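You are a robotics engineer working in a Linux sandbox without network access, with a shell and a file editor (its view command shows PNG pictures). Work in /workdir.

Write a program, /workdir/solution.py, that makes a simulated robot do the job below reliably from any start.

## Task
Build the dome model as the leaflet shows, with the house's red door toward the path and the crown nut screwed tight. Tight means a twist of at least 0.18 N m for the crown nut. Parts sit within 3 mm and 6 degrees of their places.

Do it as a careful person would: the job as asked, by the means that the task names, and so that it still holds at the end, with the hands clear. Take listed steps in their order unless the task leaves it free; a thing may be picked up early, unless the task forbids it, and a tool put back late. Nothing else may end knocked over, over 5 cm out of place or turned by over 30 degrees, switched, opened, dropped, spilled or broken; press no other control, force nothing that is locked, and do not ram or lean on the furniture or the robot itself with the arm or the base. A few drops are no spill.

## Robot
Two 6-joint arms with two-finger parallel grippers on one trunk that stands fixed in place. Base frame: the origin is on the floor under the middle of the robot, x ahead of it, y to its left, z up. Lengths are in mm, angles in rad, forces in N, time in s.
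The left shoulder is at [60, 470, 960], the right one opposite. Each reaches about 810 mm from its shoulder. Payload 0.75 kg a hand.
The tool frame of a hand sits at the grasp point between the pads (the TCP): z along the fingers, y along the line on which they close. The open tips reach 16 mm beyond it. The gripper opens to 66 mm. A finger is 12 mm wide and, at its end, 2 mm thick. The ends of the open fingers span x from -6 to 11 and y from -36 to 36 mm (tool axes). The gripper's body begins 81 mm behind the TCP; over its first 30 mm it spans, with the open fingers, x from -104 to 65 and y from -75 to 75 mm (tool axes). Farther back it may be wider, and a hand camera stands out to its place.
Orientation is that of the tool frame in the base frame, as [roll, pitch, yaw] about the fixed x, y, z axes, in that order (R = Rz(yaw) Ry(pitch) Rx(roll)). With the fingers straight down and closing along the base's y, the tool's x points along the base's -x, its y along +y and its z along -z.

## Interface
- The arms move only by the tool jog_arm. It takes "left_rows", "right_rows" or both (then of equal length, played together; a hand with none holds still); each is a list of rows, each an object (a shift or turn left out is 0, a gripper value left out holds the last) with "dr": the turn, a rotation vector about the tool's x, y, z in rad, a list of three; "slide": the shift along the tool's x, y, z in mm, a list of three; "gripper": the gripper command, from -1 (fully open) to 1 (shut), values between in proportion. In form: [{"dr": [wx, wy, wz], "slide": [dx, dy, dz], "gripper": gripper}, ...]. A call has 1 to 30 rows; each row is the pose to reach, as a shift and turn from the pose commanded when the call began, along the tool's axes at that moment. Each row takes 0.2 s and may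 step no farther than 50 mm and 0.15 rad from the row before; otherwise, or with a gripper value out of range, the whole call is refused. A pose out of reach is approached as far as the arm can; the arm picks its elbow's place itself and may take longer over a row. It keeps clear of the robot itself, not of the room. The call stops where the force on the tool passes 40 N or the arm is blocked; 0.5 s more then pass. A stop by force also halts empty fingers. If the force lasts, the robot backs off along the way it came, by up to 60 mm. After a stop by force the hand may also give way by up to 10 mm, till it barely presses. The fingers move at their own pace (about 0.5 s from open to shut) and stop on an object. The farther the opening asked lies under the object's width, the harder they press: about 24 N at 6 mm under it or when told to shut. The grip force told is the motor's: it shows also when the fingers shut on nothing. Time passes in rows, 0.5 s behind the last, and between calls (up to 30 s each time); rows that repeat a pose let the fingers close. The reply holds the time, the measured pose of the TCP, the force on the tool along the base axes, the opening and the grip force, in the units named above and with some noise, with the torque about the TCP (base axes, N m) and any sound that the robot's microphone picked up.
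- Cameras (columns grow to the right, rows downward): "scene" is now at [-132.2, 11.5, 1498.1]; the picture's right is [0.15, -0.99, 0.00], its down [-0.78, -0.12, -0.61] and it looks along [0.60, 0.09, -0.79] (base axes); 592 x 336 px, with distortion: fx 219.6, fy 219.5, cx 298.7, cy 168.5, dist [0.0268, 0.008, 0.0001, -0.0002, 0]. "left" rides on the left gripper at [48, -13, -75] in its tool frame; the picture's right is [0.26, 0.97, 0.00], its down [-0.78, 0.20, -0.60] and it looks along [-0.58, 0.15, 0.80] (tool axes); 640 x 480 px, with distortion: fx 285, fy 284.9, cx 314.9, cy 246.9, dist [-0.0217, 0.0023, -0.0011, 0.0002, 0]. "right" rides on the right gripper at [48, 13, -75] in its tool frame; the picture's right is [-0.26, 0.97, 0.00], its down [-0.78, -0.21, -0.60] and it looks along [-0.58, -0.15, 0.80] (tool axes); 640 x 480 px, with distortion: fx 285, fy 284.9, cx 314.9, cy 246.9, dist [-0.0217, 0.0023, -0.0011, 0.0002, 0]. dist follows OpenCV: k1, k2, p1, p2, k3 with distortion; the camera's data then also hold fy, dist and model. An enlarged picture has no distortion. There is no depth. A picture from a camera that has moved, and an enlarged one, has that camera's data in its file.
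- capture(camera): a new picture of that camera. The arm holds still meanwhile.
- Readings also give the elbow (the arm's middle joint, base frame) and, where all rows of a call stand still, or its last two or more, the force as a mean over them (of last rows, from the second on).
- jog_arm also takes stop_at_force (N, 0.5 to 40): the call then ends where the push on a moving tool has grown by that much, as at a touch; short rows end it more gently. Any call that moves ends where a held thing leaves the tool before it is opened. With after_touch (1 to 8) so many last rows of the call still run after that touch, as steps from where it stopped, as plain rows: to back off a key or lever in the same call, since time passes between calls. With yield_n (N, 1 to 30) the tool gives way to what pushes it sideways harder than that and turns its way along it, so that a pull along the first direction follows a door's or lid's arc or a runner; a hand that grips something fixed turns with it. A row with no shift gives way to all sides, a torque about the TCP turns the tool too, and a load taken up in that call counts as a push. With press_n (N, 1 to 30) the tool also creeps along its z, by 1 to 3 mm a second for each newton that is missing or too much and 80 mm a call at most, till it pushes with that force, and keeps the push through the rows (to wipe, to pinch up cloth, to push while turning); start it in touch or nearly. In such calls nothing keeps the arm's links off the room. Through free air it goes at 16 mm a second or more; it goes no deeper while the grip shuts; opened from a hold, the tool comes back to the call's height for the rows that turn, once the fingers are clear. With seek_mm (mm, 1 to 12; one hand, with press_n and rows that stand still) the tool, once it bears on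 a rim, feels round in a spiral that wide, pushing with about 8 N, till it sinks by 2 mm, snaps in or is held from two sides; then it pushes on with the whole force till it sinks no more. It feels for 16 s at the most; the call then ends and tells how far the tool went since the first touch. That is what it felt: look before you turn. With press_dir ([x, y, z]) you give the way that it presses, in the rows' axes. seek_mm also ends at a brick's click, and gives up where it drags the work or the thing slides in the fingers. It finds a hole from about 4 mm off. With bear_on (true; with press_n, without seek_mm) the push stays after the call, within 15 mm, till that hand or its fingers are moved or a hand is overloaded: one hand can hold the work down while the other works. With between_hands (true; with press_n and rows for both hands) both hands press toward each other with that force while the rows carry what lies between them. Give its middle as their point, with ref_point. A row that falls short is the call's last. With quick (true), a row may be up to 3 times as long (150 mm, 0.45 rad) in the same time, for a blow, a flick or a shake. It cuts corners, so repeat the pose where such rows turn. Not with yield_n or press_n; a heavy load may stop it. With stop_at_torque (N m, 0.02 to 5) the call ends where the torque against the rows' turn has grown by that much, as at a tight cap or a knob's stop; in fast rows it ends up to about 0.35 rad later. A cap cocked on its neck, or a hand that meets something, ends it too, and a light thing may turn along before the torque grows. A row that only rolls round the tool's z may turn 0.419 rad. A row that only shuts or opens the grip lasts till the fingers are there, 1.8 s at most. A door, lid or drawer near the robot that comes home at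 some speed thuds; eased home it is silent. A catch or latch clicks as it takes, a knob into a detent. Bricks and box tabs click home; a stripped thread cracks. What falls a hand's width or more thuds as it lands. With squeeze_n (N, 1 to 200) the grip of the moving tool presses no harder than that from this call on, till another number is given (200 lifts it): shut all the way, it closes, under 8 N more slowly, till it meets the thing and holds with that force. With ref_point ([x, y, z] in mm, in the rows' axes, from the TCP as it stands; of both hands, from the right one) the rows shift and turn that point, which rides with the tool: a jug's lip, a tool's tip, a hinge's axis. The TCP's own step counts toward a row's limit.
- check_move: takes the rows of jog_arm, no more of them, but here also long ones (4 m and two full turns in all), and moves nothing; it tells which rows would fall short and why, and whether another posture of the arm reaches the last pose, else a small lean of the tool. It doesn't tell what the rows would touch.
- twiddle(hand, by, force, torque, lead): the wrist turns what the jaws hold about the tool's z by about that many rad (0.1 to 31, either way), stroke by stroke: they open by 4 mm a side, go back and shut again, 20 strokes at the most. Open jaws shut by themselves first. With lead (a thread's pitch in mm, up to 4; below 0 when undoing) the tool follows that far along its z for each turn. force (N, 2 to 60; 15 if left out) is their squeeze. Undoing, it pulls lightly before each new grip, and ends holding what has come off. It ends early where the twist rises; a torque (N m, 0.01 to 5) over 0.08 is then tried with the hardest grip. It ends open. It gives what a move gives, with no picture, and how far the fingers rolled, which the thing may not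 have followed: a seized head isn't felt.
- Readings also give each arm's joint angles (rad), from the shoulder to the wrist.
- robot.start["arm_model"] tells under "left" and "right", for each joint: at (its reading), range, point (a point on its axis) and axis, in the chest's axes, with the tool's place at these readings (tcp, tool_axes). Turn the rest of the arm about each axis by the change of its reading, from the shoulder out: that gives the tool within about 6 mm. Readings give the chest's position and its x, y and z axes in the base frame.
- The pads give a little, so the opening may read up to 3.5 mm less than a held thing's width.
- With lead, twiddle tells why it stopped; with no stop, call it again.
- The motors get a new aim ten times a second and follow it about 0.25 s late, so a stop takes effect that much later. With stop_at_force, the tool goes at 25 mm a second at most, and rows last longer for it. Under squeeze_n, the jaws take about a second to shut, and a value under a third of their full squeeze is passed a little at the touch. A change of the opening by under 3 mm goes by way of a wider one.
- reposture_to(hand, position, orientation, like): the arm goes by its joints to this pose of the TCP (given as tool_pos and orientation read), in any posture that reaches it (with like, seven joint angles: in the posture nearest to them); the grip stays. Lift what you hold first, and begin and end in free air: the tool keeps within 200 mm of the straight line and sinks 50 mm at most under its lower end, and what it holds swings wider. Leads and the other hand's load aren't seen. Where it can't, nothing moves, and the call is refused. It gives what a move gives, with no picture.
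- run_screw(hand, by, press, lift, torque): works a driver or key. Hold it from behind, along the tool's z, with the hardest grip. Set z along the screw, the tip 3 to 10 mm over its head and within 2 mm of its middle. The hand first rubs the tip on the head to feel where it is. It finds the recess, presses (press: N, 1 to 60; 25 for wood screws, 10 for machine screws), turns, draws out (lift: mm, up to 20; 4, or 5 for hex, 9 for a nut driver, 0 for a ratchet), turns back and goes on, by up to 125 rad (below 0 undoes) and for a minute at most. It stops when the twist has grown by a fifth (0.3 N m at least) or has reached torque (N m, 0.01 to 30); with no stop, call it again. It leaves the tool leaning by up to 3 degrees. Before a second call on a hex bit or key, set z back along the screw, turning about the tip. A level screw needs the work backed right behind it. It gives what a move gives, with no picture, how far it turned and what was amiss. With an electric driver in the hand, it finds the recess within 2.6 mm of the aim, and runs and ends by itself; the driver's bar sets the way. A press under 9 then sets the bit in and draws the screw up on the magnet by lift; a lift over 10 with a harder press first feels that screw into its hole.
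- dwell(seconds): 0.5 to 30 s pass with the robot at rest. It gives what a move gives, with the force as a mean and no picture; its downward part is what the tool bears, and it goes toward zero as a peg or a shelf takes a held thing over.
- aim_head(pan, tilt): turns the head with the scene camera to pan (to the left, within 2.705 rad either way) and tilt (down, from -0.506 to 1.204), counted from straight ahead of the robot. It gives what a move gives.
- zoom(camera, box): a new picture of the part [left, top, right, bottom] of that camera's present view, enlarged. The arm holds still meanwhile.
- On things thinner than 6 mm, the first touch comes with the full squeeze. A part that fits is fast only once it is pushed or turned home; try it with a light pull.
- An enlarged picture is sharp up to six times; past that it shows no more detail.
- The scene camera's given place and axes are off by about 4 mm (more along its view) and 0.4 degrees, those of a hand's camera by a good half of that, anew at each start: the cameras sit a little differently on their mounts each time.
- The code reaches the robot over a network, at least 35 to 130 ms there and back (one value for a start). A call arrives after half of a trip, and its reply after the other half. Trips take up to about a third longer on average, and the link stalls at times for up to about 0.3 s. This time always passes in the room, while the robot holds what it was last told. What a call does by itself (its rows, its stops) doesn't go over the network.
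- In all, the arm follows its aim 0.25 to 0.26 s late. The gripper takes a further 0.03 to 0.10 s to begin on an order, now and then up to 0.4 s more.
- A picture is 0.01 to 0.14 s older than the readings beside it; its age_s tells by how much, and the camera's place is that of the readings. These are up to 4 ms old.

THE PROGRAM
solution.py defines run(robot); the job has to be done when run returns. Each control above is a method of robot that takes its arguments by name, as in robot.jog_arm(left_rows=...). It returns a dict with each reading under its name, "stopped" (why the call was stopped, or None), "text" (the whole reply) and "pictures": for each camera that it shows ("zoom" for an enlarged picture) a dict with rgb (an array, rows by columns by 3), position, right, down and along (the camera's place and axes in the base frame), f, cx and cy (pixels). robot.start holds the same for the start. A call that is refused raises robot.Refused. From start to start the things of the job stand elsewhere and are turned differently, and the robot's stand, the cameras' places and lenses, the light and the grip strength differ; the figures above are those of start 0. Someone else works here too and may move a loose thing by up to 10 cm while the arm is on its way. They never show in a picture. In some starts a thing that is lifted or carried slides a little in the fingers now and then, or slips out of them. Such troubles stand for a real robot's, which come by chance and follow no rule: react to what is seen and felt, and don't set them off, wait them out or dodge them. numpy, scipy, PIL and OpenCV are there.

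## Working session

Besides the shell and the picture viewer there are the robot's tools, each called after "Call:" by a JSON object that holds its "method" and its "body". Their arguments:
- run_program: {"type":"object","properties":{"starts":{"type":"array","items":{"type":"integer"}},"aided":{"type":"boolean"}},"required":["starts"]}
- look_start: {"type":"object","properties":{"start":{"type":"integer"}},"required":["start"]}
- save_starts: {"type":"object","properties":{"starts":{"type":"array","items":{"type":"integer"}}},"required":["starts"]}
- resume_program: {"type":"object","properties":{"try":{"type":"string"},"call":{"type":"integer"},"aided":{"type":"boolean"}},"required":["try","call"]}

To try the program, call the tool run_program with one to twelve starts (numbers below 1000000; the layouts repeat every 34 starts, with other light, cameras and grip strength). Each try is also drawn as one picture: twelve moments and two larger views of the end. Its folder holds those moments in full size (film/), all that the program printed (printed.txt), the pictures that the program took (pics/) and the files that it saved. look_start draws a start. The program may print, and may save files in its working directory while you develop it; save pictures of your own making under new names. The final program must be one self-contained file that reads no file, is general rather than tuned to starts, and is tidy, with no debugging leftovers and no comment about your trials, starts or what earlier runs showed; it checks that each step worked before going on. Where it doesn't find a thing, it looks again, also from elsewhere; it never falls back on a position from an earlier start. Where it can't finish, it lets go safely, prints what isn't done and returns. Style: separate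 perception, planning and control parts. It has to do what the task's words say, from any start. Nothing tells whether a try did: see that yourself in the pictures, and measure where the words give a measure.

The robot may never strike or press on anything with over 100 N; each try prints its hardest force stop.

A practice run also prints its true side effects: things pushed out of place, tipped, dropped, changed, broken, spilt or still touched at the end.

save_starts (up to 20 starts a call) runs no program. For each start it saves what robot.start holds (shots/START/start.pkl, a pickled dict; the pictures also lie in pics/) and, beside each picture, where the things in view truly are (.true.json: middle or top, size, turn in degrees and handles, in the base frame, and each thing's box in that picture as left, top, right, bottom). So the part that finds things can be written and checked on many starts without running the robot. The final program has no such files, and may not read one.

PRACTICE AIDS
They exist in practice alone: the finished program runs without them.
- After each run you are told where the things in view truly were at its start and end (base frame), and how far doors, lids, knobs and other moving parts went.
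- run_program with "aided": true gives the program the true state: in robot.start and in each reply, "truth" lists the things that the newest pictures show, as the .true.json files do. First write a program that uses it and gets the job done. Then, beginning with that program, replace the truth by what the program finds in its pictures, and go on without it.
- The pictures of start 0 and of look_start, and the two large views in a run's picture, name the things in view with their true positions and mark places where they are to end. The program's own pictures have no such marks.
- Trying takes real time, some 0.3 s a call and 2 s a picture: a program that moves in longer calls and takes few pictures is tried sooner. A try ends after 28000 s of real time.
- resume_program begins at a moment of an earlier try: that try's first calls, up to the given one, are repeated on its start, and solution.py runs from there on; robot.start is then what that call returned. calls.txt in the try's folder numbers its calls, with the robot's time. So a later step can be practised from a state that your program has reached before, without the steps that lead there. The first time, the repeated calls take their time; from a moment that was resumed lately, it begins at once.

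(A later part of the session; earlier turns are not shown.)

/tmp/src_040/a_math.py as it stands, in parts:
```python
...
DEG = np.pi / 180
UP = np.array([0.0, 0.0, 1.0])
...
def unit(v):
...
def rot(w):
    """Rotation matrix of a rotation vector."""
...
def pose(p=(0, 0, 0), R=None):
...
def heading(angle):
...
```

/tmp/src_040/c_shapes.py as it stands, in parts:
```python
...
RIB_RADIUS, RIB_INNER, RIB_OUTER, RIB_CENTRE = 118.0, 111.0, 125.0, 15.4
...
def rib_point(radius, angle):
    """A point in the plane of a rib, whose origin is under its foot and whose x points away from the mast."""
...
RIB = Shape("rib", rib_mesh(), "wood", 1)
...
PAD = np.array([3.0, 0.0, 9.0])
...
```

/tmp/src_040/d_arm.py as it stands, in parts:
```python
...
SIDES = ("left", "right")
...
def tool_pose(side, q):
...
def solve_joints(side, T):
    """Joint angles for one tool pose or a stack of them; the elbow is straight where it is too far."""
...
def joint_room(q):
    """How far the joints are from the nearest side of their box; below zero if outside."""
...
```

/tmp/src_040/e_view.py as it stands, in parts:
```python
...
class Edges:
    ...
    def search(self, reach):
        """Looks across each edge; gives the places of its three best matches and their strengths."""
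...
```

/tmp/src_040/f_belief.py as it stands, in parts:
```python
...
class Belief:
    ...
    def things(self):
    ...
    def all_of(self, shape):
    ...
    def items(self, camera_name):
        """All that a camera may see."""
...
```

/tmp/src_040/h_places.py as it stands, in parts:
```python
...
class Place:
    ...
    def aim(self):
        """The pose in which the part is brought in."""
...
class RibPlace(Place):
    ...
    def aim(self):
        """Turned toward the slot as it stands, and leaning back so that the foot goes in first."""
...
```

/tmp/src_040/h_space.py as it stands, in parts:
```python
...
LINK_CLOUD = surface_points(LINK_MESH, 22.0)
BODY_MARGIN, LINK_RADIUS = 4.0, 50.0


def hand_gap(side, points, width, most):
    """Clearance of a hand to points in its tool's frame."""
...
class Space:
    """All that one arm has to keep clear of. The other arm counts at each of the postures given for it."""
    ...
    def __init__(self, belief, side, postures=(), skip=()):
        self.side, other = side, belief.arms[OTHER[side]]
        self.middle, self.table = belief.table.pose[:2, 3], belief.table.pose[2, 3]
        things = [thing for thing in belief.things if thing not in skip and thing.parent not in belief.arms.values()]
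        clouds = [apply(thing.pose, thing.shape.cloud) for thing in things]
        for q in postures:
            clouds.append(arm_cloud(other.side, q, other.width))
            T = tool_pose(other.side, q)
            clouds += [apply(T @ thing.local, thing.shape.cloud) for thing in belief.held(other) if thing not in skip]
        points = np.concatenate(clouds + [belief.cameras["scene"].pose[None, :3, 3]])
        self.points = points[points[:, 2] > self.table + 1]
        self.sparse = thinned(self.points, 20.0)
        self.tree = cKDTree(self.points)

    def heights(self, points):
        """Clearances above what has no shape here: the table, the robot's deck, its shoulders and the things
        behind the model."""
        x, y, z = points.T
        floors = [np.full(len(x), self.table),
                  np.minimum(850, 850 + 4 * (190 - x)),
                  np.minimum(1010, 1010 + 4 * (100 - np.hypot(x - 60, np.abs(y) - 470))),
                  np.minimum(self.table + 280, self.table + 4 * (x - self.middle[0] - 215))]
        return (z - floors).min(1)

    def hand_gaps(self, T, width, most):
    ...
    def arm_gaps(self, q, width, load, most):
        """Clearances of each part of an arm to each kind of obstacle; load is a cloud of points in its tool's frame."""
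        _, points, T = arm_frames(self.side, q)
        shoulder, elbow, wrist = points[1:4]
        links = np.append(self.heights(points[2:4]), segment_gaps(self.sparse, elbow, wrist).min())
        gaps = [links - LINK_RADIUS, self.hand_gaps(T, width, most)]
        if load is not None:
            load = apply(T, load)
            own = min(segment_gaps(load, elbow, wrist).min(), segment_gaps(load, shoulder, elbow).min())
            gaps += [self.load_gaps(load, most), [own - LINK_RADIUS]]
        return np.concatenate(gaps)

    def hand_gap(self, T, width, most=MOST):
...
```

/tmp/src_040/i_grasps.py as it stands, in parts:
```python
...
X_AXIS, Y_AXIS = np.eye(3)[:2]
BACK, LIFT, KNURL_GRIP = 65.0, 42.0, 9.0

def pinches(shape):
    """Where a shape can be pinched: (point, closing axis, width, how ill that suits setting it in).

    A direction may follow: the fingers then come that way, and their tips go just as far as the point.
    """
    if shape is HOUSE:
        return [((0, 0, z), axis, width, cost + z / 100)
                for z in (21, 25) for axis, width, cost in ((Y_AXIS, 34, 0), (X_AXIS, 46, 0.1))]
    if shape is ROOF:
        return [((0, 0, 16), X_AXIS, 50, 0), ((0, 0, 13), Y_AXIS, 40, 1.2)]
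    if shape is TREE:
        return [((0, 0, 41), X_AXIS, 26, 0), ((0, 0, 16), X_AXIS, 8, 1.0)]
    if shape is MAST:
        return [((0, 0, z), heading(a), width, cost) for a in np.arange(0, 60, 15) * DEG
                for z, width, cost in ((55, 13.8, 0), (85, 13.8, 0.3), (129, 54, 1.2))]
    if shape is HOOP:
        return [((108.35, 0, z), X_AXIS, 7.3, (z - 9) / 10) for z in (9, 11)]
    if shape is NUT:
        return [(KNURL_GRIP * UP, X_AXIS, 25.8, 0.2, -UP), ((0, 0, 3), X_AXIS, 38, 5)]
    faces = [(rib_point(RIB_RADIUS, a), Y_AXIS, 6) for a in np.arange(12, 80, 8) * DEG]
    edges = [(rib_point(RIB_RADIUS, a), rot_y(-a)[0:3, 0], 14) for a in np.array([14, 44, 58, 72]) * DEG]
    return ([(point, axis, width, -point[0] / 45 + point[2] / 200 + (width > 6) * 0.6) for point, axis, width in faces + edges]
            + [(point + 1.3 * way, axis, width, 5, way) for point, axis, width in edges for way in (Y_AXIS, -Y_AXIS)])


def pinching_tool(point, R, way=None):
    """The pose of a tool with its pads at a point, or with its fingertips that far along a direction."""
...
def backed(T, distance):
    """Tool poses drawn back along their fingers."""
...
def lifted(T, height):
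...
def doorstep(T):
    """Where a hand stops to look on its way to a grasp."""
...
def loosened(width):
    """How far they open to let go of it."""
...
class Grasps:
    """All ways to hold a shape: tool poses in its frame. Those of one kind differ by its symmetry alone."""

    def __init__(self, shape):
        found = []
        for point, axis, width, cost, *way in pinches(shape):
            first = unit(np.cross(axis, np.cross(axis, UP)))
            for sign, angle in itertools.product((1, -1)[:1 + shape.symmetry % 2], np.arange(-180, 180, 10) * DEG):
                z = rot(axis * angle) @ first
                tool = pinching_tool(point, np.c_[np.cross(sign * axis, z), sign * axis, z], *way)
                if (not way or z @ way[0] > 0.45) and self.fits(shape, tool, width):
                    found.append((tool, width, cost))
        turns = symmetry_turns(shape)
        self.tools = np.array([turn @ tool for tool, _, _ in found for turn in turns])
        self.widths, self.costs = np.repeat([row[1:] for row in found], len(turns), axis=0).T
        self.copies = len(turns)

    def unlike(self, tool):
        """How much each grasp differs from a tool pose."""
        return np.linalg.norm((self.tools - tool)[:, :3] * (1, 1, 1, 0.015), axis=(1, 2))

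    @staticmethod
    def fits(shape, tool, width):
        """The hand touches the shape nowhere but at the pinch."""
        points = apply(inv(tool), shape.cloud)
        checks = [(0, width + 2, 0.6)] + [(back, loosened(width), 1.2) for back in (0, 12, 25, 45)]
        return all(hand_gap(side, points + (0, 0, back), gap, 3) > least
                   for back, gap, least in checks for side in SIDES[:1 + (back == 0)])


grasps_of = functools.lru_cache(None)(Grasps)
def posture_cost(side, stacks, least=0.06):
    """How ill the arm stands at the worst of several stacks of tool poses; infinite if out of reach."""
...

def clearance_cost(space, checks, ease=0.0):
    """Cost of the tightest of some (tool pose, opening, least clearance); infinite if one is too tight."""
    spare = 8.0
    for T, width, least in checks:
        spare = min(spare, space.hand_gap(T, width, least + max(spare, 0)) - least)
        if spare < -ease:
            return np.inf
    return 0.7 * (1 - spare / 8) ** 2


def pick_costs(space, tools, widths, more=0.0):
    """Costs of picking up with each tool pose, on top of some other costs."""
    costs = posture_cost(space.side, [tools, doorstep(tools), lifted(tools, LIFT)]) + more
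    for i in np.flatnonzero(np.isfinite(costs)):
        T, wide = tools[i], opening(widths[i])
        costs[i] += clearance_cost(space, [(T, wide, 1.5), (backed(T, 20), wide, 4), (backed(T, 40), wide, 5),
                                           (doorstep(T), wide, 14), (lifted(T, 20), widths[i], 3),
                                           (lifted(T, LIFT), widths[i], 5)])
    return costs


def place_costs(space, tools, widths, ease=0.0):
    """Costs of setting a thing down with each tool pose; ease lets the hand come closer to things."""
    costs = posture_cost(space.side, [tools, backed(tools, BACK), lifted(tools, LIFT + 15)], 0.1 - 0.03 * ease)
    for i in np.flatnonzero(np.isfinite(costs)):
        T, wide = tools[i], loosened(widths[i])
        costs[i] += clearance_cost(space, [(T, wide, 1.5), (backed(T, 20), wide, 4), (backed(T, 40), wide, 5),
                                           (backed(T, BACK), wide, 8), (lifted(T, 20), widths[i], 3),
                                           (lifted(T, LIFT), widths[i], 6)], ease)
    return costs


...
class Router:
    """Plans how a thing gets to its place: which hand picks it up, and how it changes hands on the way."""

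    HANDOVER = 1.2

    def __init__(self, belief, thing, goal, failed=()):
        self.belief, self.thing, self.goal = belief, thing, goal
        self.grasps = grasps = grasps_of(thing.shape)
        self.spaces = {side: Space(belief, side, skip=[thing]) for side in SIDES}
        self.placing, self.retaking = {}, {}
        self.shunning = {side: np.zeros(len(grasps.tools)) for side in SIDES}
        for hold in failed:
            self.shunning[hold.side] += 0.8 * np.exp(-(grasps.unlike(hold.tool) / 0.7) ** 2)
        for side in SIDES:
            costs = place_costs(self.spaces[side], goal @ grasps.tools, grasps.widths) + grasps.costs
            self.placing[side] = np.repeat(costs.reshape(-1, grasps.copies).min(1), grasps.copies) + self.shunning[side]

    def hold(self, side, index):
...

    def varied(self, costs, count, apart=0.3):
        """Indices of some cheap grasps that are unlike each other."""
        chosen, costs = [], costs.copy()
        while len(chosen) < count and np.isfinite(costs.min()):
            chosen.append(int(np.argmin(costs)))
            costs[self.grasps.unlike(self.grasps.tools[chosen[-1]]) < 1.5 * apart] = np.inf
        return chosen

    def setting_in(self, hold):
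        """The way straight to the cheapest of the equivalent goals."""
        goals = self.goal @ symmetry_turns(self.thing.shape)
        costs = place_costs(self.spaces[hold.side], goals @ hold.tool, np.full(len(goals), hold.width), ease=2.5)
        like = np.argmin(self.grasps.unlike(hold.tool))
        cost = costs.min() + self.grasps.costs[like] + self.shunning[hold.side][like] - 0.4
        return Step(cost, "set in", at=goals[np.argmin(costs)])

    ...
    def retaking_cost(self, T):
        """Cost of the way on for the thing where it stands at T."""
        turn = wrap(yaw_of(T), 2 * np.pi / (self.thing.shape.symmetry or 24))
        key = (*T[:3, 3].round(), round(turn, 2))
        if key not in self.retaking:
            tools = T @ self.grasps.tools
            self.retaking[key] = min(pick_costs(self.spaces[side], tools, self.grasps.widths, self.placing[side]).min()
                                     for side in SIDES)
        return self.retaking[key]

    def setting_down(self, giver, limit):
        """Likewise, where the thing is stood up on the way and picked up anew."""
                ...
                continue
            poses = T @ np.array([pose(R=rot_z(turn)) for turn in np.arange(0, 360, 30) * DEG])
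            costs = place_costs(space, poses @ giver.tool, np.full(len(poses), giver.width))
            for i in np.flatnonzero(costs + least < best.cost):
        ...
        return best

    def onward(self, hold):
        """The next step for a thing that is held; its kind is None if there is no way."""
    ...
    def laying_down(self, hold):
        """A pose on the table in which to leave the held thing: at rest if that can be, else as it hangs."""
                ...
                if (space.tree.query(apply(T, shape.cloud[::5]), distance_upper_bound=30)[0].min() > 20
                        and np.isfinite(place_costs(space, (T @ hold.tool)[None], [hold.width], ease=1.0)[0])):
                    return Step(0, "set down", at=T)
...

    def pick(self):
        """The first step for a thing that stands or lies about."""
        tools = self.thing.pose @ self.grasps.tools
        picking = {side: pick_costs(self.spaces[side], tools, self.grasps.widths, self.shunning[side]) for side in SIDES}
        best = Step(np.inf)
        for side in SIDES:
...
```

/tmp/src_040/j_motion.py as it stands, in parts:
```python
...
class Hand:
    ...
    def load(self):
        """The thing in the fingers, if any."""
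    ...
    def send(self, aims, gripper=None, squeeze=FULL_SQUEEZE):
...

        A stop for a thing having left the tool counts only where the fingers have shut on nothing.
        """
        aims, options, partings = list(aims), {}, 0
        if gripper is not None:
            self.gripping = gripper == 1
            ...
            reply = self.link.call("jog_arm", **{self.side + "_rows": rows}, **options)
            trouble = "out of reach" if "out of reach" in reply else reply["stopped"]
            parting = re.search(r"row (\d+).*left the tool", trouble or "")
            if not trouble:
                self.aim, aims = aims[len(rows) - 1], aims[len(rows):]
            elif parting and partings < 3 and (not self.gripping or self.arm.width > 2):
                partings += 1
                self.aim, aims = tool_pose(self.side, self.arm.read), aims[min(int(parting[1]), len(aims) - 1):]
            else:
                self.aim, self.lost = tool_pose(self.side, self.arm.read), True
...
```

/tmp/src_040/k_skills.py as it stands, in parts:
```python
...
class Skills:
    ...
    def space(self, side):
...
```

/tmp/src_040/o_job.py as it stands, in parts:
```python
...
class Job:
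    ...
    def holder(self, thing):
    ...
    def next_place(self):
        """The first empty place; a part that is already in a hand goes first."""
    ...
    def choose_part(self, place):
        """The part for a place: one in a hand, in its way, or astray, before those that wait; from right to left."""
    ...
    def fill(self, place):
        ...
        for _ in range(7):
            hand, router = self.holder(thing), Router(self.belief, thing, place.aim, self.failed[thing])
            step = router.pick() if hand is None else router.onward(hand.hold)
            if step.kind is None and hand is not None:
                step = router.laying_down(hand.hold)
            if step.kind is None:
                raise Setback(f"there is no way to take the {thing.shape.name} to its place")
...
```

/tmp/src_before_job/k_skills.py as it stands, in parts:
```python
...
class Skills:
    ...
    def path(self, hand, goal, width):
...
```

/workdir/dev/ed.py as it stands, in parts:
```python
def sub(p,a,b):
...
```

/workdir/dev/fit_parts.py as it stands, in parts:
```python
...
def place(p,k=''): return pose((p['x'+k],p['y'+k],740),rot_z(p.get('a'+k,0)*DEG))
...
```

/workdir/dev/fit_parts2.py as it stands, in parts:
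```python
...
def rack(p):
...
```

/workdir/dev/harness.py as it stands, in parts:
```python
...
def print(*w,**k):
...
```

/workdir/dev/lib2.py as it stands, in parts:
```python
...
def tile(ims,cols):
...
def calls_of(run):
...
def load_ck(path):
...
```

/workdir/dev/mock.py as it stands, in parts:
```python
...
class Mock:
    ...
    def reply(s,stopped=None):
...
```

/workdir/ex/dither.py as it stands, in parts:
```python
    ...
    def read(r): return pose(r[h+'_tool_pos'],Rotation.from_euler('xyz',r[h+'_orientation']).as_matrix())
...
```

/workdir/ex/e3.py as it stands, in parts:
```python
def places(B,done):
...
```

```bash
cd /workdir; python3 - <<'P'
import sys; sys.path.insert(0,'dev')
from ed import *
sub('src/j_motion.py','''        A stop for a thing having left the tool counts only where the fingers have shut on nothing.
        """
        aims, options, partings = list(aims), {}, 0
''','''        It goes on after a row that lagged, and after a stop for a thing having left the tool unless the fingers
        have shut on nothing.
        """
        aims, options, halts = list(aims), {}, 0
''')
sub('src/j_motion.py','''            trouble = "out of reach" if "out of reach" in reply else reply["stopped"]
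            parting = re.search(r"row (\\d+).*left the tool", trouble or "")
''','''            trouble = reply["stopped"] or next((reply[key] for key in reply if "out of reach" in key), None)
            halt = re.search(r"row (\\d+).*(left the tool|short by \\d\\.)", str(trouble))
''')
sub('src/j_motion.py','''            elif parting and partings < 3 and (not self.gripping or self.arm.width > 2):
                partings += 1
                self.aim, aims = tool_pose(self.side, self.arm.read), aims[min(int(parting[1]), len(aims) - 1):]
''','''            elif halt and halts < 3 and (not self.gripping or self.arm.width > 2):
                halts += 1
                self.aim, aims = tool_pose(self.side, self.arm.read), aims[min(int(halt[1]), len(aims) - 1):]
''')
sub('src/h_space.py','''BODY_MARGIN, LINK_RADIUS = 4.0, 50.0
''','''BODY_MARGIN, LINK_RADIUS = 4.0, 50.0
DECK_FRONT, DECK_TOP = 177.0, 835.0
DECK_EDGE = np.array([(DECK_FRONT, y, DECK_TOP) for y in range(-600, 600, 4)])
''')
sub('src/h_space.py','''        points = np.concatenate(clouds + [belief.cameras["scene"].pose[None, :3, 3]])
''','''        points = np.concatenate(clouds + [DECK_EDGE, belief.cameras["scene"].pose[None, :3, 3]])
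''')
sub('src/h_space.py','''                  np.minimum(850, 850 + 4 * (190 - x)),
''','''                  np.minimum(DECK_TOP, z - x + DECK_FRONT),
''')
sub('src/h_space.py','''        """Clearances of each part of an arm to each kind of obstacle; load is a cloud of points in its tool's frame."""
''','''        """Clearances of each part of an arm to each kind of obstacle; load is a cloud of points in its tool's frame.

        The wrist also keeps ahead of the first joint's axis, over which the arm cannot be steered.
        """
''')
sub('src/h_space.py','''        gaps = [links - LINK_RADIUS, self.hand_gaps(T, width, most)]
''','''        gaps = [links - LINK_RADIUS, [(wrist - shoulder) @ heading(q[0]) - 70], self.hand_gaps(T, width, most)]
''')
P
cd dev; python3 - <<'P'
from lib2 import *
cs=calls_of('040_start29')
for c in cs:
    if c[0] in (193,220): print({k:v for k,v in c[3].items() if 'reach' in k or k=='stopped'})
P
cat > /tmp/p5.py <<'P'
import sys; sys.path.insert(0,'/workdir/dev')
from lib2 import *
job=load_ck('../runs/040_start30/ck_290.pkl'); b=job.belief
rib=job.choose_part(job.next_place()); place=job.places[5]; side='left'; sp=Space(b,side,skip=[rib])
for a in range(44,80,2):
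  best=[]
  for sign in (1,-1):
   for ang in np.arange(-70,0,2.0):
    axis=Y_AXIS; z=rot(axis*ang*DEG)@-UP; tool=pinching_tool(rib_point(RIB_RADIUS,a*DEG),np.c_[np.cross(sign*axis,z),sign*axis,z]); T=place.aim@tool
    room=joint_room(solve_joints(side,np.array([T,backed(T,BACK),lifted(T,LIFT+15)]))).min()
    if room>0.03:
        w=loosened(6); gaps=np.array([sp.hand_gap(X,w,20) for X in (T,backed(T,20),backed(T,40),backed(T,BACK),lifted(T,20),lifted(T,LIFT))])
        best.append(((gaps-(1.5,4,5,8,3,6)).min(),sign,ang,room,gaps,Grasps.fits(RIB,tool,6)))
  for r in sorted(best,key=lambda r:-r[0])[:2]: print(a,*[np.round(x,2) for x in r])
P
python3 /tmp/p5.py
```

```text
{'stopped': None, 'left hand out of reach, approached as far as the arm can': "row 10 (row 10: the arm can't take that pose from this posture; short by 19.0 mm and 0.07 rad)"}
{'stopped': "stopped in row 1 (left hand): the arm was blocked (hand on the robot's body); the commanded pose is now the measured one", 'left hand out of reach, approached as far as the arm can': "row 1 (row 1: the arm would meet the robot's body; short by 44.0 mm and 0.052 rad)"}Traceback (most recent call last):
  File "/tmp/p5.py", line 14, in <module>
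    for r in sorted(best,key=lambda r:-r[0])[:2]: print(a,*[np.round(x,2) for x in r])
                                                            ~~~~~~~~^^^^^
    return _wrapfunc(a, 'round', decimals=decimals, out=out)
    return _wrapit(obj, method, *args, **kwds)
    result = getattr(arr, method)(*args, **kwds)
numpy._core._exceptions._UFuncOutputCastingError: Cannot cast ufunc 'multiply' output from dtype('float64') to dtype('bool') with casting rule 'same_kind'
```

```bash
cd /workdir/dev; sed -i 's/np.round(x,2) for x in r\]/np.round(x*1.0,2) for x in r]/' /tmp/p5.py; python3 /tmp/p5.py; cat world.py | head -40; sed -n 1,80p ../src/e_view.py
```

```text
44 -17.24 1.0 -44.0 0.04 [-15.74 -12.66   0.64  10.84  -8.76  -2.31] 0.0
44 -18.31 1.0 -46.0 0.14 [-15.74 -14.31  -1.33   8.34 -11.02  -3.86] 0.0
46 -15.29 -1.0 -50.0 0.04 [-13.79  -7.3   -3.55   3.92  -0.52  14.07] 1.0
46 -16.88 -1.0 -52.0 0.07 [-15.38  -8.53  -4.75   1.86  -2.64  11.36] 1.0
48 -12.32 -1.0 -50.0 0.04 [-10.82  -6.31  -1.9    5.35   2.06  18.18] 1.0
48 -13.84 -1.0 -52.0 0.07 [-12.34  -7.27  -4.23   3.42   0.62  15.47] 1.0
50 -9.07 -1.0 -50.0 0.04 [-7.57 -4.21 -1.04  6.86  3.25 18.61] 1.0
50 -9.73 -1.0 -52.0 0.07 [-8.23 -5.63 -2.59  4.8   1.67 17.16] 1.0
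52 -8.92 -1.0 -50.0 0.05 [-7.42 -3.3   0.    6.82  4.66 19.94] 1.0
52 -9.34 -1.0 -52.0 0.08 [-7.84 -4.1  -1.67  6.31  2.93 17.58] 1.0
54 -8.6 -1.0 -50.0 0.05 [-7.1  -3.74  1.24  6.38  5.91 20.  ] 1.0
54 -9.69 -1.0 -52.0 0.08 [-8.19 -5.46 -0.59  6.44  4.31 18.9 ] 1.0
56 -8.43 1.0 -40.0 0.07 [-6.93  7.65 11.49 16.28  7.57 20.  ] 1.0
56 -8.84 -1.0 -50.0 0.05 [-7.34 -3.68  2.34  6.69  7.01 20.  ] 1.0
58 -6.8 1.0 -40.0 0.12 [-5.3   7.23 11.06 17.39  8.87 20.  ] 1.0
58 -7.18 -1.0 -48.0 0.03 [-5.68 -1.24  4.3   9.34  8.7  20.  ] 1.0
60 -2.3 1.0 -38.0 0.06 [-0.8   7.99 11.82 20.   15.28 20.  ] 1.0
60 -4.4 1.0 -40.0 0.16 [-2.9   6.66 10.49 19.15 12.76 20.  ] 1.0
62 1.49 1.0 -38.0 0.11 [ 2.99  7.13 10.97 20.   18.05 20.  ] 1.0
62 -0.55 1.0 -40.0 0.2 [ 0.95  5.95  9.78 19.57 16.61 20.  ] 1.0
64 2.87 1.0 -36.0 0.04 [ 4.37  7.18 11.01 20.   17.61 20.  ] 1.0
64 1.8 1.0 -38.0 0.15 [ 3.3   6.14  9.98 20.   17.05 20.  ] 1.0
66 1.6 1.0 -36.0 0.09 [ 3.1   5.91 10.   20.   16.34 20.  ] 1.0
66 0.66 1.0 -38.0 0.19 [ 2.16  5.01  9.24 19.62 15.92 20.  ] 1.0
68 0.19 1.0 -36.0 0.14 [ 1.69  4.5  11.27 20.   14.94 20.  ] 1.0
68 -0.61 1.0 -38.0 0.23 [ 0.89  3.89 10.57 18.35 14.65 20.  ] 1.0
70 -0.69 1.0 -34.0 0.08 [ 0.81  3.58 13.21 20.   13.52 20.  ] 1.0
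70 -1.34 1.0 -36.0 0.19 [ 0.16  3.35 12.47 18.55 13.4  20.  ] 1.0
72 -2.01 1.0 -34.0 0.14 [-0.51  2.84 13.54 19.71 11.72 20.  ] 1.0
72 -2.38 1.0 -36.0 0.23 [-0.88  2.32 12.08 18.26 11.72 20.  ] 1.0
74 -3.34 1.0 -32.0 0.08 [-1.84  2.74 12.93 20.    9.63 20.  ] 1.0
74 -3.76 1.0 -34.0 0.18 [-2.26  2.75 11.61 20.    9.79 20.  ] 1.0
76 -4.29 1.0 -38.0 0.37 [-2.79  2.52  7.14 20.    8.24 20.  ] 1.0
76 -4.29 1.0 -40.0 0.39 [-2.79  2.27  6.8  20.    8.46 20.  ] 1.0
78 -3.1 1.0 -30.0 0.07 [-1.6   4.54  9.52 20.    6.57 20.  ] 1.0
78 -3.16 1.0 -32.0 0.18 [-1.66  4.22  8.45 20.    6.4  20.  ] 1.0
from lib2 import *
NAMES={'plywood rib':RIB,'model tree':TREE,'dome mast':MAST,'model house':HOUSE,'house roof':ROOF,'pink hoop':HOOP,'crown nut':NUT}
def truth_of(s):
    d=json.load(open(f'/workdir/shots/{s}/pics/000_scene.true.json')); d=d if isinstance(d,list) else d.get('things',d)
    return d
def world(s,truth=None):
    st=pickle.load(open(f'/workdir/shots/{s}/start.pkl','rb')); B=Belief(st,{k:Picture(v) for k,v in st['pictures'].items()})
    B.put(B.table,None,pose((0,0,740)),spread((0,0,.5),0)); tr=truth or truth_of(s)
    b=[t for t in tr if 'turf' in t['name']][0]; bx,by=b['centre'][:2]
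    B.base=B.add(B.table,pose((bx,by,0)),spread(1,1),BASE)
    rack=B.add(B.table,pose((bx+25,by+307.5,0)),spread(1,1),RACK)
    for k in range(6): B.add(rack,pose((0,(k-2.5)*37,9),rot_z(np.pi)),spread(1,1),RIB)
    for t in tr:
        sh=NAMES.get(t['name'])
        if sh and sh is not RIB: B.add(B.table,pose((*t['centre'][:2],t['foot_top_z'][0]-740),rot_z((t['yaw']+30*(sh is MAST))*DEG)),spread(1,1),sh)
    return B
def goals():
    g=[(HOUSE,pose((*FRAME_AT,18),rot_z(-np.pi/2))),(ROOF,pose((*FRAME_AT,43.5),rot_z(-np.pi/2)))]
    g+=[(TREE,pose((*a,18))) for a in TREE_AT[::-1]]+[(MAST,pose((0,0,18)))]
    g+=[(RIB,pose(118*heading(a*DEG)+18*UP,rot_z(a*DEG)@rot_y(1.5*DEG))) for a in (330,30,270,90,210,150)]
    return g+[(HOOP,pose((0,0,103.7))),(NUT,pose((0,0,163)))]
def describe(h,goal):
    T=goal@h.tool; z=T[:3,2]; p=apply(h.tool,PAD)
    return f'{h.side[0]} at{np.round(p)} w{h.width:.0f} lean{np.degrees(np.arccos(-z[2])):.0f} az{np.degrees(np.arctan2(z[1],z[0])):.0f} cam{"under" if T[2,0]<0 else "over"}'
if __name__=='__main__':
  for s in map(int,sys.argv[1:]):
    B=world(s); print('start',s,B.base.pose[:2,3]); done=[]
    for sh,g in goals():
        c=[t for t in B.things if t.shape is sh and t not in done]
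        if not c: print('missing',sh.name); continue
        th=c[0]; goal=B.base.pose@g; t0=time.time()
        txt=''; cost=None
        for k in range(6):
            R=Router(B,th,goal); st=R.pick() if th.parent not in B.arms.values() else R.onward(h)
            cost=st.cost if cost is None else cost
            if st.kind is None: txt+=' NO WAY'; break
            if st.kind=='pick': h=st.hold; txt+=' pick '+describe(h,th.pose); T0=th.pose; B.put(th,B.arms[h.side],inv(h.tool),spread(1,1))
            if st.kind=='hand over': h=st.hold; txt+=' |HO'; B.put(th,B.arms[h.side],inv(h.tool),spread(1,1))
            if st.kind=='set down': txt+=f' |DOWN{(inv(B.base.pose)@st.at)[:3,3].round()}'; B.put(th,B.table,inv(B.table.pose)@st.at,spread(1,1))
            if st.kind=='set in': txt+=f' | in({st.cost:.1f}) '+describe(h,st.at); break

# =============================================================================
# Perception: pictures, drawing shapes into them and finding their edges
# =============================================================================

NEAR = 12.0
HUE_AXES = np.array([[1, -0.8], [0, 1.6], [-1, -0.8]], np.float32)


def hue_of(colours):
    """Two numbers that stay the same in light and shade."""
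    return np.log(np.maximum(colours, 0) + 12) @ HUE_AXES


def light_of(colours):
    return np.log(np.maximum(colours.mean(-1), 0) + 25)


def unclipped(rgb):
    """Gives warm colours back the red that they lose where a picture is too bright."""
    colours = rgb.astype(np.float32)
    bright = rgb[..., 0] > 247
    red, green, blue = colours[bright].T
    colours[bright, 0] = np.maximum(red, green * np.minimum((green / (blue + 1)) ** 0.7, 1.25))
    return colours


class Lens:
    """A camera without distortion."""

    def __init__(self, size, f, centre):
        self.size, self.f, self.centre = np.array(size), float(f), np.array(centre, float)

    def project(self, points):
        """Pixels of points that are given in the camera's frame."""
        return self.f * points[..., :2] / np.maximum(points[..., 2:], 1e-3) + self.centre

    def rays(self, pixels):
        xy = (np.asarray(pixels, float) - self.centre) / self.f
        return np.concatenate([xy, np.ones(xy.shape[:-1] + (1,))], -1)

    def inside(self, pixels, margin=0):
        return np.all((pixels >= margin) & (pixels <= self.size - 1 - margin), axis=-1)


class Picture(Lens):
    """A picture freed of its distortion, with the camera's pose as the robot tells it."""

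    def __init__(self, data):
        rgb = np.ascontiguousarray(data["rgb"], np.uint8)
        super().__init__(rgb.shape[1::-1], data["f"], (data["cx"], data["cy"]))
        if "dist" in data:
            given = np.array([[self.f, 0, data["cx"]], [0, data.get("fy", self.f), data["cy"]], [0, 0, 1.0]])
            ideal = given.copy()
            ideal[1, 1] = self.f
            maps = cv2.initUndistortRectifyMap(given, np.array(data["dist"], float), None, ideal,
                                               tuple(self.size), cv2.CV_32FC1)
            rgb = cv2.remap(rgb, *maps, cv2.INTER_CUBIC, borderMode=cv2.BORDER_REPLICATE)
        self.rgb = rgb
        self.smooth = cv2.GaussianBlur(unclipped(rgb), (0, 0), 0.7)
        u, _, vt = np.linalg.svd(np.array([data["right"], data["down"], data["along"]], float).T)
        self.told = pose(data["position"], u @ vt)
        self.gain = np.ones(3, np.float32)

    def balance(self, colours=None):
        """Takes out the colour cast, by what is grey among some colours, or else in the picture."""
        colours = (self.smooth[::3, ::3] if colours is None else colours).reshape(-1, 3)
        colours = colours[(colours.min(1) > 55) & (colours.max(1) < 240)]
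        for reach in (0.4, 0.2, 0.1):
            grey = colours[np.linalg.norm(hue_of(colours * self.gain), axis=1) < reach]
            if len(grey) > 100:
                self.gain = np.median(grey.mean(1, keepdims=True) / grey, axis=0)
        return self

    def colours(self, pixels):
        """White-balanced colours at a two-dimensional array of pixels."""
        pixels = pixels.astype(np.float32)
        return cv2.remap(self.smooth, pixels[..., 0], pixels[..., 1], cv2.INTER_LINEAR,
                         borderMode=cv2.BORDER_REPLICATE) * self.gain
```

```bash
cd /workdir/dev; cat > /tmp/p6.py <<'P'
import sys; sys.path.insert(0,'/workdir/dev')
from lib2 import *
from scipy.optimize import minimize
job=load_ck('../runs/040_start27/ck_123.pkl'); b=job.belief
tree=job.choose_part(job.next_place()); side='left'
print(tree.pose[:3,3], b.rack.pose[:3,3])
rng=np.random.default_rng(0)
for label,skip in (('all',[tree]),('no ribs',[tree]+b.all_of(RIB))):
  sp=Space(b,side,skip=skip)
  for depth,zc in ((0,41),(4,44)):
    for qmin in (0.56,0.35):
      for maxtilt in (0,25,45):
        R=Rotation.random(300000,random_state=1).as_matrix(); R=R[(R[:,2,2]<-0.3)&(np.abs(R[:,2,1])<=np.sin(max(maxtilt,3)*DEG))]
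        T=np.tile(np.eye(4),(len(R),1,1)); T[:,:3,:3]=R; T[:,:3,3]=tree.pose[:3,3]+zc*UP-R@(PAD+(0,0,depth))
        q=solve_joints(side,T); ok=(q[:,2]>qmin)&(q[:,1]<1.15)&(np.abs(q[:,5])<2.9)&(q[:,4]>0.2); T=T[ok]; q=q[ok]
        T,q=T[:2500],q[:2500]
        g=np.array([sp.hand_gap(X,36,10) for X in T]); i=np.argmax(g)
        print(label,depth,zc,qmin,maxtilt,len(T),'gap %.1f'%g[i],'z',T[i,:3,2],'y',T[i,:3,1],'x',T[i,:3,0],q[i])
P
python3 /tmp/p6.py
```

```text
[725.907 278.132 738.145] [544.39  258.024 738.561]
all 0 41 0.56 0 595 gap -17.7 z [ 0.461 -0.23  -0.857] y [ 0.431  0.902 -0.01 ] x [-0.775  0.365 -0.515] [-0.248  1.149  0.654 -0.151  0.813  0.269]
all 0 41 0.56 25 2500 gap -15.1 z [ 0.493 -0.101 -0.864] y [-0.544  0.74  -0.397] x [-0.679 -0.665 -0.31 ] [-0.29   1.145  0.66   0.061  0.812 -1.026]
all 0 41 0.56 45 2500 gap -15.1 z [ 0.493 -0.101 -0.864] y [-0.544  0.74  -0.397] x [-0.679 -0.665 -0.31 ] [-0.29   1.145  0.66   0.061  0.812 -1.026]
all 0 41 0.35 0 595 gap -17.7 z [ 0.461 -0.23  -0.857] y [ 0.431  0.902 -0.01 ] x [-0.775  0.365 -0.515] [-0.248  1.149  0.654 -0.151  0.813  0.269]
all 0 41 0.35 25 2500 gap -15.1 z [ 0.493 -0.101 -0.864] y [-0.544  0.74  -0.397] x [-0.679 -0.665 -0.31 ] [-0.29   1.145  0.66   0.061  0.812 -1.026]
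all 0 41 0.35 45 2500 gap -15.1 z [ 0.493 -0.101 -0.864] y [-0.544  0.74  -0.397] x [-0.679 -0.665 -0.31 ] [-0.29   1.145  0.66   0.061  0.812 -1.026]
all 4 44 0.56 0 657 gap -15.0 z [ 0.492 -0.09  -0.866] y [ 0.094  0.994 -0.05 ] x [-0.866  0.057 -0.497] [-0.297  1.134  0.656  0.078  0.833 -0.253]
all 4 44 0.56 25 2500 gap -12.7 z [ 0.417 -0.416 -0.808] y [ 0.207  0.909 -0.361] x [-0.885  0.017 -0.465] [-0.177  1.149  0.669 -0.467  0.841  0.176]
all 4 44 0.56 45 2500 gap -12.7 z [ 0.441 -0.327 -0.836] y [-0.19   0.876 -0.443] x [-0.877 -0.354 -0.324] [-0.208  1.128  0.691 -0.322  0.811 -0.347]
all 4 44 0.35 0 657 gap -15.0 z [ 0.492 -0.09  -0.866] y [ 0.094  0.994 -0.05 ] x [-0.866  0.057 -0.497] [-0.297  1.134  0.656  0.078  0.833 -0.253]
all 4 44 0.35 25 2500 gap -12.7 z [ 0.417 -0.416 -0.808] y [ 0.207  0.909 -0.361] x [-0.885  0.017 -0.465] [-0.177  1.149  0.669 -0.467  0.841  0.176]
all 4 44 0.35 45 2500 gap -12.7 z [ 0.441 -0.327 -0.836] y [-0.19   0.876 -0.443] x [-0.877 -0.354 -0.324] [-0.208  1.128  0.691 -0.322  0.811 -0.347]
no ribs 0 41 0.56 0 595 gap -7.9 z [ 0.506 -0.077 -0.859] y [ 0.102  0.994 -0.029] x [-0.856  0.073 -0.511] [-0.303  1.146  0.658  0.107  0.808 -0.262]
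no ribs 0 41 0.56 25 2500 gap -5.2 z [ 0.448 -0.325 -0.833] y [ 0.216  0.943 -0.252] x [-0.868  0.067 -0.493] [-0.213  1.145  0.679 -0.317  0.797  0.104]
no ribs 0 41 0.56 45 2500 gap -7.0 z [ 0.484 -0.201 -0.851] y [ 0.193  0.974 -0.12 ] x [-0.853  0.107 -0.511] [-0.259  1.129  0.697 -0.101  0.769 -0.043]
no ribs 0 41 0.35 0 595 gap -7.9 z [ 0.506 -0.077 -0.859] y [ 0.102  0.994 -0.029] x [-0.856  0.073 -0.511] [-0.303  1.146  0.658  0.107  0.808 -0.262]
no ribs 0 41 0.35 25 2500 gap -5.2 z [ 0.448 -0.325 -0.833] y [ 0.216  0.943 -0.252] x [-0.868  0.067 -0.493] [-0.213  1.145  0.679 -0.317  0.797  0.104]
no ribs 0 41 0.35 45 2500 gap -7.0 z [ 0.484 -0.201 -0.851] y [ 0.193  0.974 -0.12 ] x [-0.853  0.107 -0.511] [-0.259  1.129  0.697 -0.101  0.769 -0.043]
no ribs 4 44 0.56 0 657 gap -5.5 z [ 0.492 -0.09  -0.866] y [ 0.094  0.994 -0.05 ] x [-0.866  0.057 -0.497] [-0.297  1.134  0.656  0.078  0.833 -0.253]
no ribs 4 44 0.56 25 2500 gap -5.3 z [ 0.417 -0.416 -0.808] y [ 0.207  0.909 -0.361] x [-0.885  0.017 -0.465] [-0.177  1.149  0.669 -0.467  0.841  0.176]
no ribs 4 44 0.56 45 2500 gap -5.5 z [ 0.484 -0.201 -0.851] y [ 0.193  0.974 -0.12 ] x [-0.853  0.107 -0.511] [-0.258  1.105  0.724 -0.101  0.767 -0.042]
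no ribs 4 44 0.35 0 657 gap -5.5 z [ 0.492 -0.09  -0.866] y [ 0.094  0.994 -0.05 ] x [-0.866  0.057 -0.497] [-0.297  1.134  0.656  0.078  0.833 -0.253]
no ribs 4 44 0.35 25 2500 gap -5.3 z [ 0.417 -0.416 -0.808] y [ 0.207  0.909 -0.361] x [-0.885  0.017 -0.465] [-0.177  1.149  0.669 -0.467  0.841  0.176]
no ribs 4 44 0.35 45 2500 gap -5.5 z [ 0.484 -0.201 -0.851] y [ 0.193  0.974 -0.12 ] x [-0.853  0.107 -0.511] [-0.258  1.105  0.724 -0.101  0.767 -0.042]
```

```bash
cd /workdir; python3 - <<'P'
import sys; sys.path.insert(0,'dev')
from ed import *
p='src/i_grasps.py'
sub(p,'''def pinches(shape):
    """Where a shape can be pinched: (point, closing axis, width, how ill that suits setting it in).
''','''def pinches(shape, grain):
    """Where a shape can be pinched: (point, closing axis, width, how ill that suits setting it in).
''')
sub(p,'''for a in np.arange(12, 80, 8) * DEG]''','''for a in np.arange(12, 77, 8 * grain) * DEG]''')
sub(p,'''    """All ways to hold a shape: tool poses in its frame. Those of one kind differ by its symmetry alone."""

    def __init__(self, shape):
        found = []
        for point, axis, width, cost, *way in pinches(shape):
            first = unit(np.cross(axis, np.cross(axis, UP)))
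            for sign, angle in itertools.product((1, -1)[:1 + shape.symmetry % 2], np.arange(-180, 180, 10) * DEG):
''','''    """All ways to hold a shape: tool poses in its frame. Those of one kind differ by its symmetry alone.

    A grain under 1 sets them closer together.
    """

    def __init__(self, shape, grain):
        found, angles = [], np.arange(-180, 180, 10 * grain) * DEG
        for point, axis, width, cost, *way in pinches(shape, grain):
            first = unit(np.cross(axis, np.cross(axis, UP)))
            for sign, angle in itertools.product((1, -1)[:1 + shape.symmetry % 2], angles):
''')
sub(p,'''def pick_costs(space, tools, widths, more=0.0):
    """Costs of picking up with each tool pose, on top of some other costs."""
    costs = posture_cost(space.side, [tools, doorstep(tools), lifted(tools, LIFT)]) + more
''','''def pick_costs(space, tools, widths, ease, more):
    """Costs of picking up with each tool pose, on top of some more; ease lets the hand come closer to things."""
    costs = posture_cost(space.side, [tools, doorstep(tools), lifted(tools, LIFT)], 0.06 - 0.012 * ease) + more
''')
sub(p,'''                                           (lifted(T, LIFT), widths[i], 5)])
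''','''                                           (lifted(T, LIFT), widths[i], 5)], ease)
''')
sub(p,'''def place_costs(space, tools, widths, ease=0.0):
    """Costs of setting a thing down with each tool pose; ease lets the hand come closer to things."""
    costs = posture_cost(space.side, [tools, backed(tools, BACK), lifted(tools, LIFT + 15)], 0.1 - 0.03 * ease)
''','''def place_costs(space, tools, widths, ease):
    """Likewise for setting a thing down."""
    costs = posture_cost(space.side, [tools, backed(tools, BACK), lifted(tools, LIFT + 15)], max(0.1 - 0.03 * ease, 0))
''')
sub(p,'''def clearance_cost(space, checks, ease=0.0):''','''def clearance_cost(space, checks, ease):''')
sub(p,'''    HANDOVER = 1.2

    def __init__(self, belief, thing, goal, failed=()):
        self.belief, self.thing, self.goal = belief, thing, goal
        self.grasps = grasps = grasps_of(thing.shape)
''','''    HANDOVER = 1.2

    def __init__(self, belief, thing, goal, failed=(), grain=1.0, ease=0.0):
        self.belief, self.thing, self.goal, self.ease = belief, thing, goal, ease
        self.grasps = grasps = grasps_of(thing.shape, grain)
''')
sub(p,'''goal @ grasps.tools, grasps.widths) + grasps.costs''','''goal @ grasps.tools, grasps.widths, ease) + grasps.costs''')
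sub(p,'''np.full(len(goals), hold.width), ease=2.5)''','''np.full(len(goals), hold.width), self.ease + 2.5)''')
sub(p,'''            tools = T @ self.grasps.tools
            self.retaking[key] = min(pick_costs(self.spaces[side], tools, self.grasps.widths, self.placing[side]).min()
                                     for side in SIDES)
        return self.retaking[key]
''','''            self.retaking[key] = min(self.picking(side, T, self.placing[side]).min() for side in SIDES)
        return self.retaking[key]
''')
sub(p,'''    def varied(self, costs''','''    def picking(self, side, T, more):
        """Costs of each grasp on the thing where it stands at T, on top of some more."""
        return pick_costs(self.spaces[side], T @ self.grasps.tools, self.grasps.widths, self.ease, more)

    def varied(self, costs''')
sub(p,'''np.full(len(poses), giver.width))''','''np.full(len(poses), giver.width), self.ease)''')
sub(p,'''[hold.width], ease=1.0)''','''[hold.width], 1.0)''')
sub(p,'''        tools = self.thing.pose @ self.grasps.tools
        picking = {side: pick_costs(self.spaces[side], tools, self.grasps.widths, self.shunning[side]) for side in SIDES}
''','''        picking = {side: self.picking(side, self.thing.pose, self.shunning[side]) for side in SIDES}
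''')
s=open(p).read().rstrip('\n')+'''


def next_step(belief, thing, goal, hold, failed):
    """The next step on a thing's way; where there is no roomy way, finer grasps and tighter ways are tried.

    A held thing that gets no farther is laid down.
    """
    for grain, ease in ((1.0, 0.0), (1 / 3, 1.5), (1 / 3, 4.5)):
        router = Router(belief, thing, goal, failed, grain, ease)
        step = router.pick() if hold is None else router.onward(hold)
        if step.kind:
            return step
    return step if hold is None else router.laying_down(hold)
'''
open(p,'w').write(s)
sub('src/o_job.py','''            hand, router = self.holder(thing), Router(self.belief, thing, place.aim, self.failed[thing])
            step = router.pick() if hand is None else router.onward(hand.hold)
            if step.kind is None and hand is not None:
                step = router.laying_down(hand.hold)
''','''            hand = self.holder(thing)
            step = next_step(self.belief, thing, place.aim, hand and hand.hold, self.failed[thing])
''')
P
grep -n "grasps_of\|pick_costs\|place_costs" src/*.py | cut -c1-150; cd dev; python3 - <<'P'
import json,collections,os
c=collections.Counter()
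for n in range(32):
    f=f'/workdir/shots/{n}/pics/000_scene.true.json'
    if not os.path.exists(f): print('no',n); continue
    tr=json.load(open(f))['things']; b=[t for t in tr if 'turf' in t['name']][0]['centre']
    c[(b[0],b[1])]+=1
    print(n,b[:2],[(t['name'].split()[-1],round(t['centre'][0]-b[0]),round(t['centre'][1]-b[1]),round(t['foot_top_z'][0])) for t in tr if t['name'] in('model tree','dome mast')],len(tr))
print(sorted(c.items()))
P
```

```text
src/i_grasps.py:104:grasps_of = functools.lru_cache(None)(Grasps)
src/i_grasps.py:127:def pick_costs(space, tools, widths, ease, more):
src/i_grasps.py:138:def place_costs(space, tools, widths, ease):
src/i_grasps.py:189:        self.grasps = grasps = grasps_of(thing.shape, grain)
src/i_grasps.py:196:            costs = place_costs(self.spaces[side], goal @ grasps.tools, grasps.widths, ease) + grasps.costs
src/i_grasps.py:204:        return pick_costs(self.spaces[side], T @ self.grasps.tools, self.grasps.widths, self.ease, more)
src/i_grasps.py:217:        costs = place_costs(self.spaces[hold.side], goals @ hold.tool, np.full(len(goals), hold.width), self.ease + 2.5)
src/i_grasps.py:317:            costs = place_costs(space, poses @ giver.tool, np.full(len(poses), giver.width), self.ease)
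src/i_grasps.py:343:                        and np.isfinite(place_costs(space, (T @ hold.tool)[None], [hold.width], 1.0)[0])):
0 [570.0, 0.0] [('tree', -68, 181, 740), ('tree', 33, 513, 740), ('mast', -101, 480, 740)] 14
1 [570.0, 0.0] [('tree', -179, 259, 740), ('tree', -35, 518, 740), ('mast', -53, 233, 740)] 14
2 [470.0, 100.0] [('tree', -187, 146, 740), ('tree', -41, 295, 740), ('mast', -151, 363, 740)] 14
3 [570.0, 0.0] [('tree', -25, 293, 740), ('tree', -21, 194, 740), ('mast', 66, 521, 740)] 14
4 [520.0, 0.0] [('tree', -180, 159, 740), ('tree', -181, 276, 740), ('mast', -43, 198, 740)] 14
5 [520.0, 0.0] [('tree', 52, 441, 749), ('tree', -188, 101, 740), ('mast', -109, 485, 740)] 14
6 [520.0, 0.0] [('tree', -182, 407, 740), ('tree', -35, 425, 740), ('mast', -160, 285, 740)] 14
7 [570.0, 0.0] [('tree', -92, 498, 740), ('tree', 69, 446, 749), ('mast', -158, 332, 740)] 14
8 [420.0, 100.0] [('tree', -17, 208, 740), ('tree', -109, 222, 749), ('mast', -67, 466, 740)] 15
9 [520.0, -50.0] [('tree', -174, 329, 740), ('tree', -183, 93, 740), ('mast', -118, 483, 740)] 14
10 [420.0, 50.0] [('tree', -151, 242, 740), ('tree', -145, 517, 740), ('mast', -37, 468, 740)] 15
11 [570.0, 0.0] [('tree', -150, 312, 740), ('tree', -179, 62, 740), ('mast', -99, 509, 740)] 14
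12 [470.0, 50.0] [('tree', -189, -18, 740), ('tree', -170, 220, 740), ('mast', -100, 221, 749)] 14
13 [470.0, 0.0] [('tree', -180, 287, 740), ('tree', -51, 458, 740), ('mast', -130, 213, 740)] 14
14 [520.0, 50.0] [('tree', -112, 512, 740), ('tree', 62, 504, 740), ('mast', -178, 306, 740)] 14
15 [520.0, -50.0] [('tree', -44, 302, 740), ('tree', -164, 321, 740), ('mast', -127, 208, 740)] 14
16 [470.0, 50.0] [('tree', -175, 345, 740), ('tree', 10, 447, 749), ('mast', -68, 337, 749)] 14
17 [520.0, -50.0] [('tree', -156, 449, 740), ('tree', -67, 363, 749), ('mast', -141, 195, 740)] 14
18 [470.0, -50.0] [('tree', -24, 365, 740), ('tree', -33, 185, 740), ('mast', 45, 482, 740)] 14
19 [470.0, -100.0] [('tree', 69, 439, 749), ('tree', -146, 489, 740), ('mast', -56, 496, 740)] 14
20 [470.0, 50.0] [('tree', 62, 175, 740), ('tree', -177, 193, 740), ('mast', -20, 214, 730)] 14
21 [420.0, -50.0] [('tree', -40, 309, 740), ('tree', -211, 8, 740), ('mast', -165, 299, 740)] 15
22 [470.0, 50.0] [('tree', -158, 463, 740), ('tree', -76, 496, 740), ('mast', -130, 320, 740)] 14
23 [520.0, 0.0] [('tree', -125, 458, 740), ('tree', -25, 476, 740), ('mast', -44, 235, 740)] 14
24 [470.0, 50.0] [('tree', -174, 326, 740), ('tree', -45, 523, 740), ('mast', -36, 441, 740)] 15
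25 [520.0, -50.0] [('tree', -176, 96, 740), ('tree', -45, 442, 740), ('mast', -168, 234, 740)] 14
26 [470.0, -100.0] [('tree', -37, 352, 740), ('tree', -155, 202, 740), ('mast', -32, 216, 740)] 14
27 [520.0, -50.0] [('tree', -52, 461, 740), ('tree', 204, 326, 740), ('mast', -177, 207, 740)] 14
28 [420.0, -50.0] [('tree', 31, 456, 749), ('tree', -163, 236, 740), ('mast', -13, 228, 724)] 15
29 [520.0, 0.0] [('tree', -32, 530, 740), ('tree', -33, 195, 740), ('mast', 94, 454, 749)] 14
30 [570.0, 100.0] [('tree', -161, 311, 740), ('tree', -32, 174, 740), ('mast', -175, 230, 740)] 14
31 [370.0, -50.0] [('tree', 152, 445, 740), ('tree', -102, 481, 740), ('mast', -12, 238, 725)] 14
[((370.0, -50.0), 1), ((420.0, -50.0), 2), ((420.0, 50.0), 1), ((420.0, 100.0), 1), ((470.0, -100.0), 2), ((470.0, -50.0), 1), ((470.0, 0.0), 1), ((470.0, 50.0), 5), ((470.0, 100.0), 1), ((520.0, -50.0), 5), ((520.0, 0.0), 5), ((520.0, 50.0), 1), ((570.0, 0.0), 5), ((570.0, 100.0), 1)]
```

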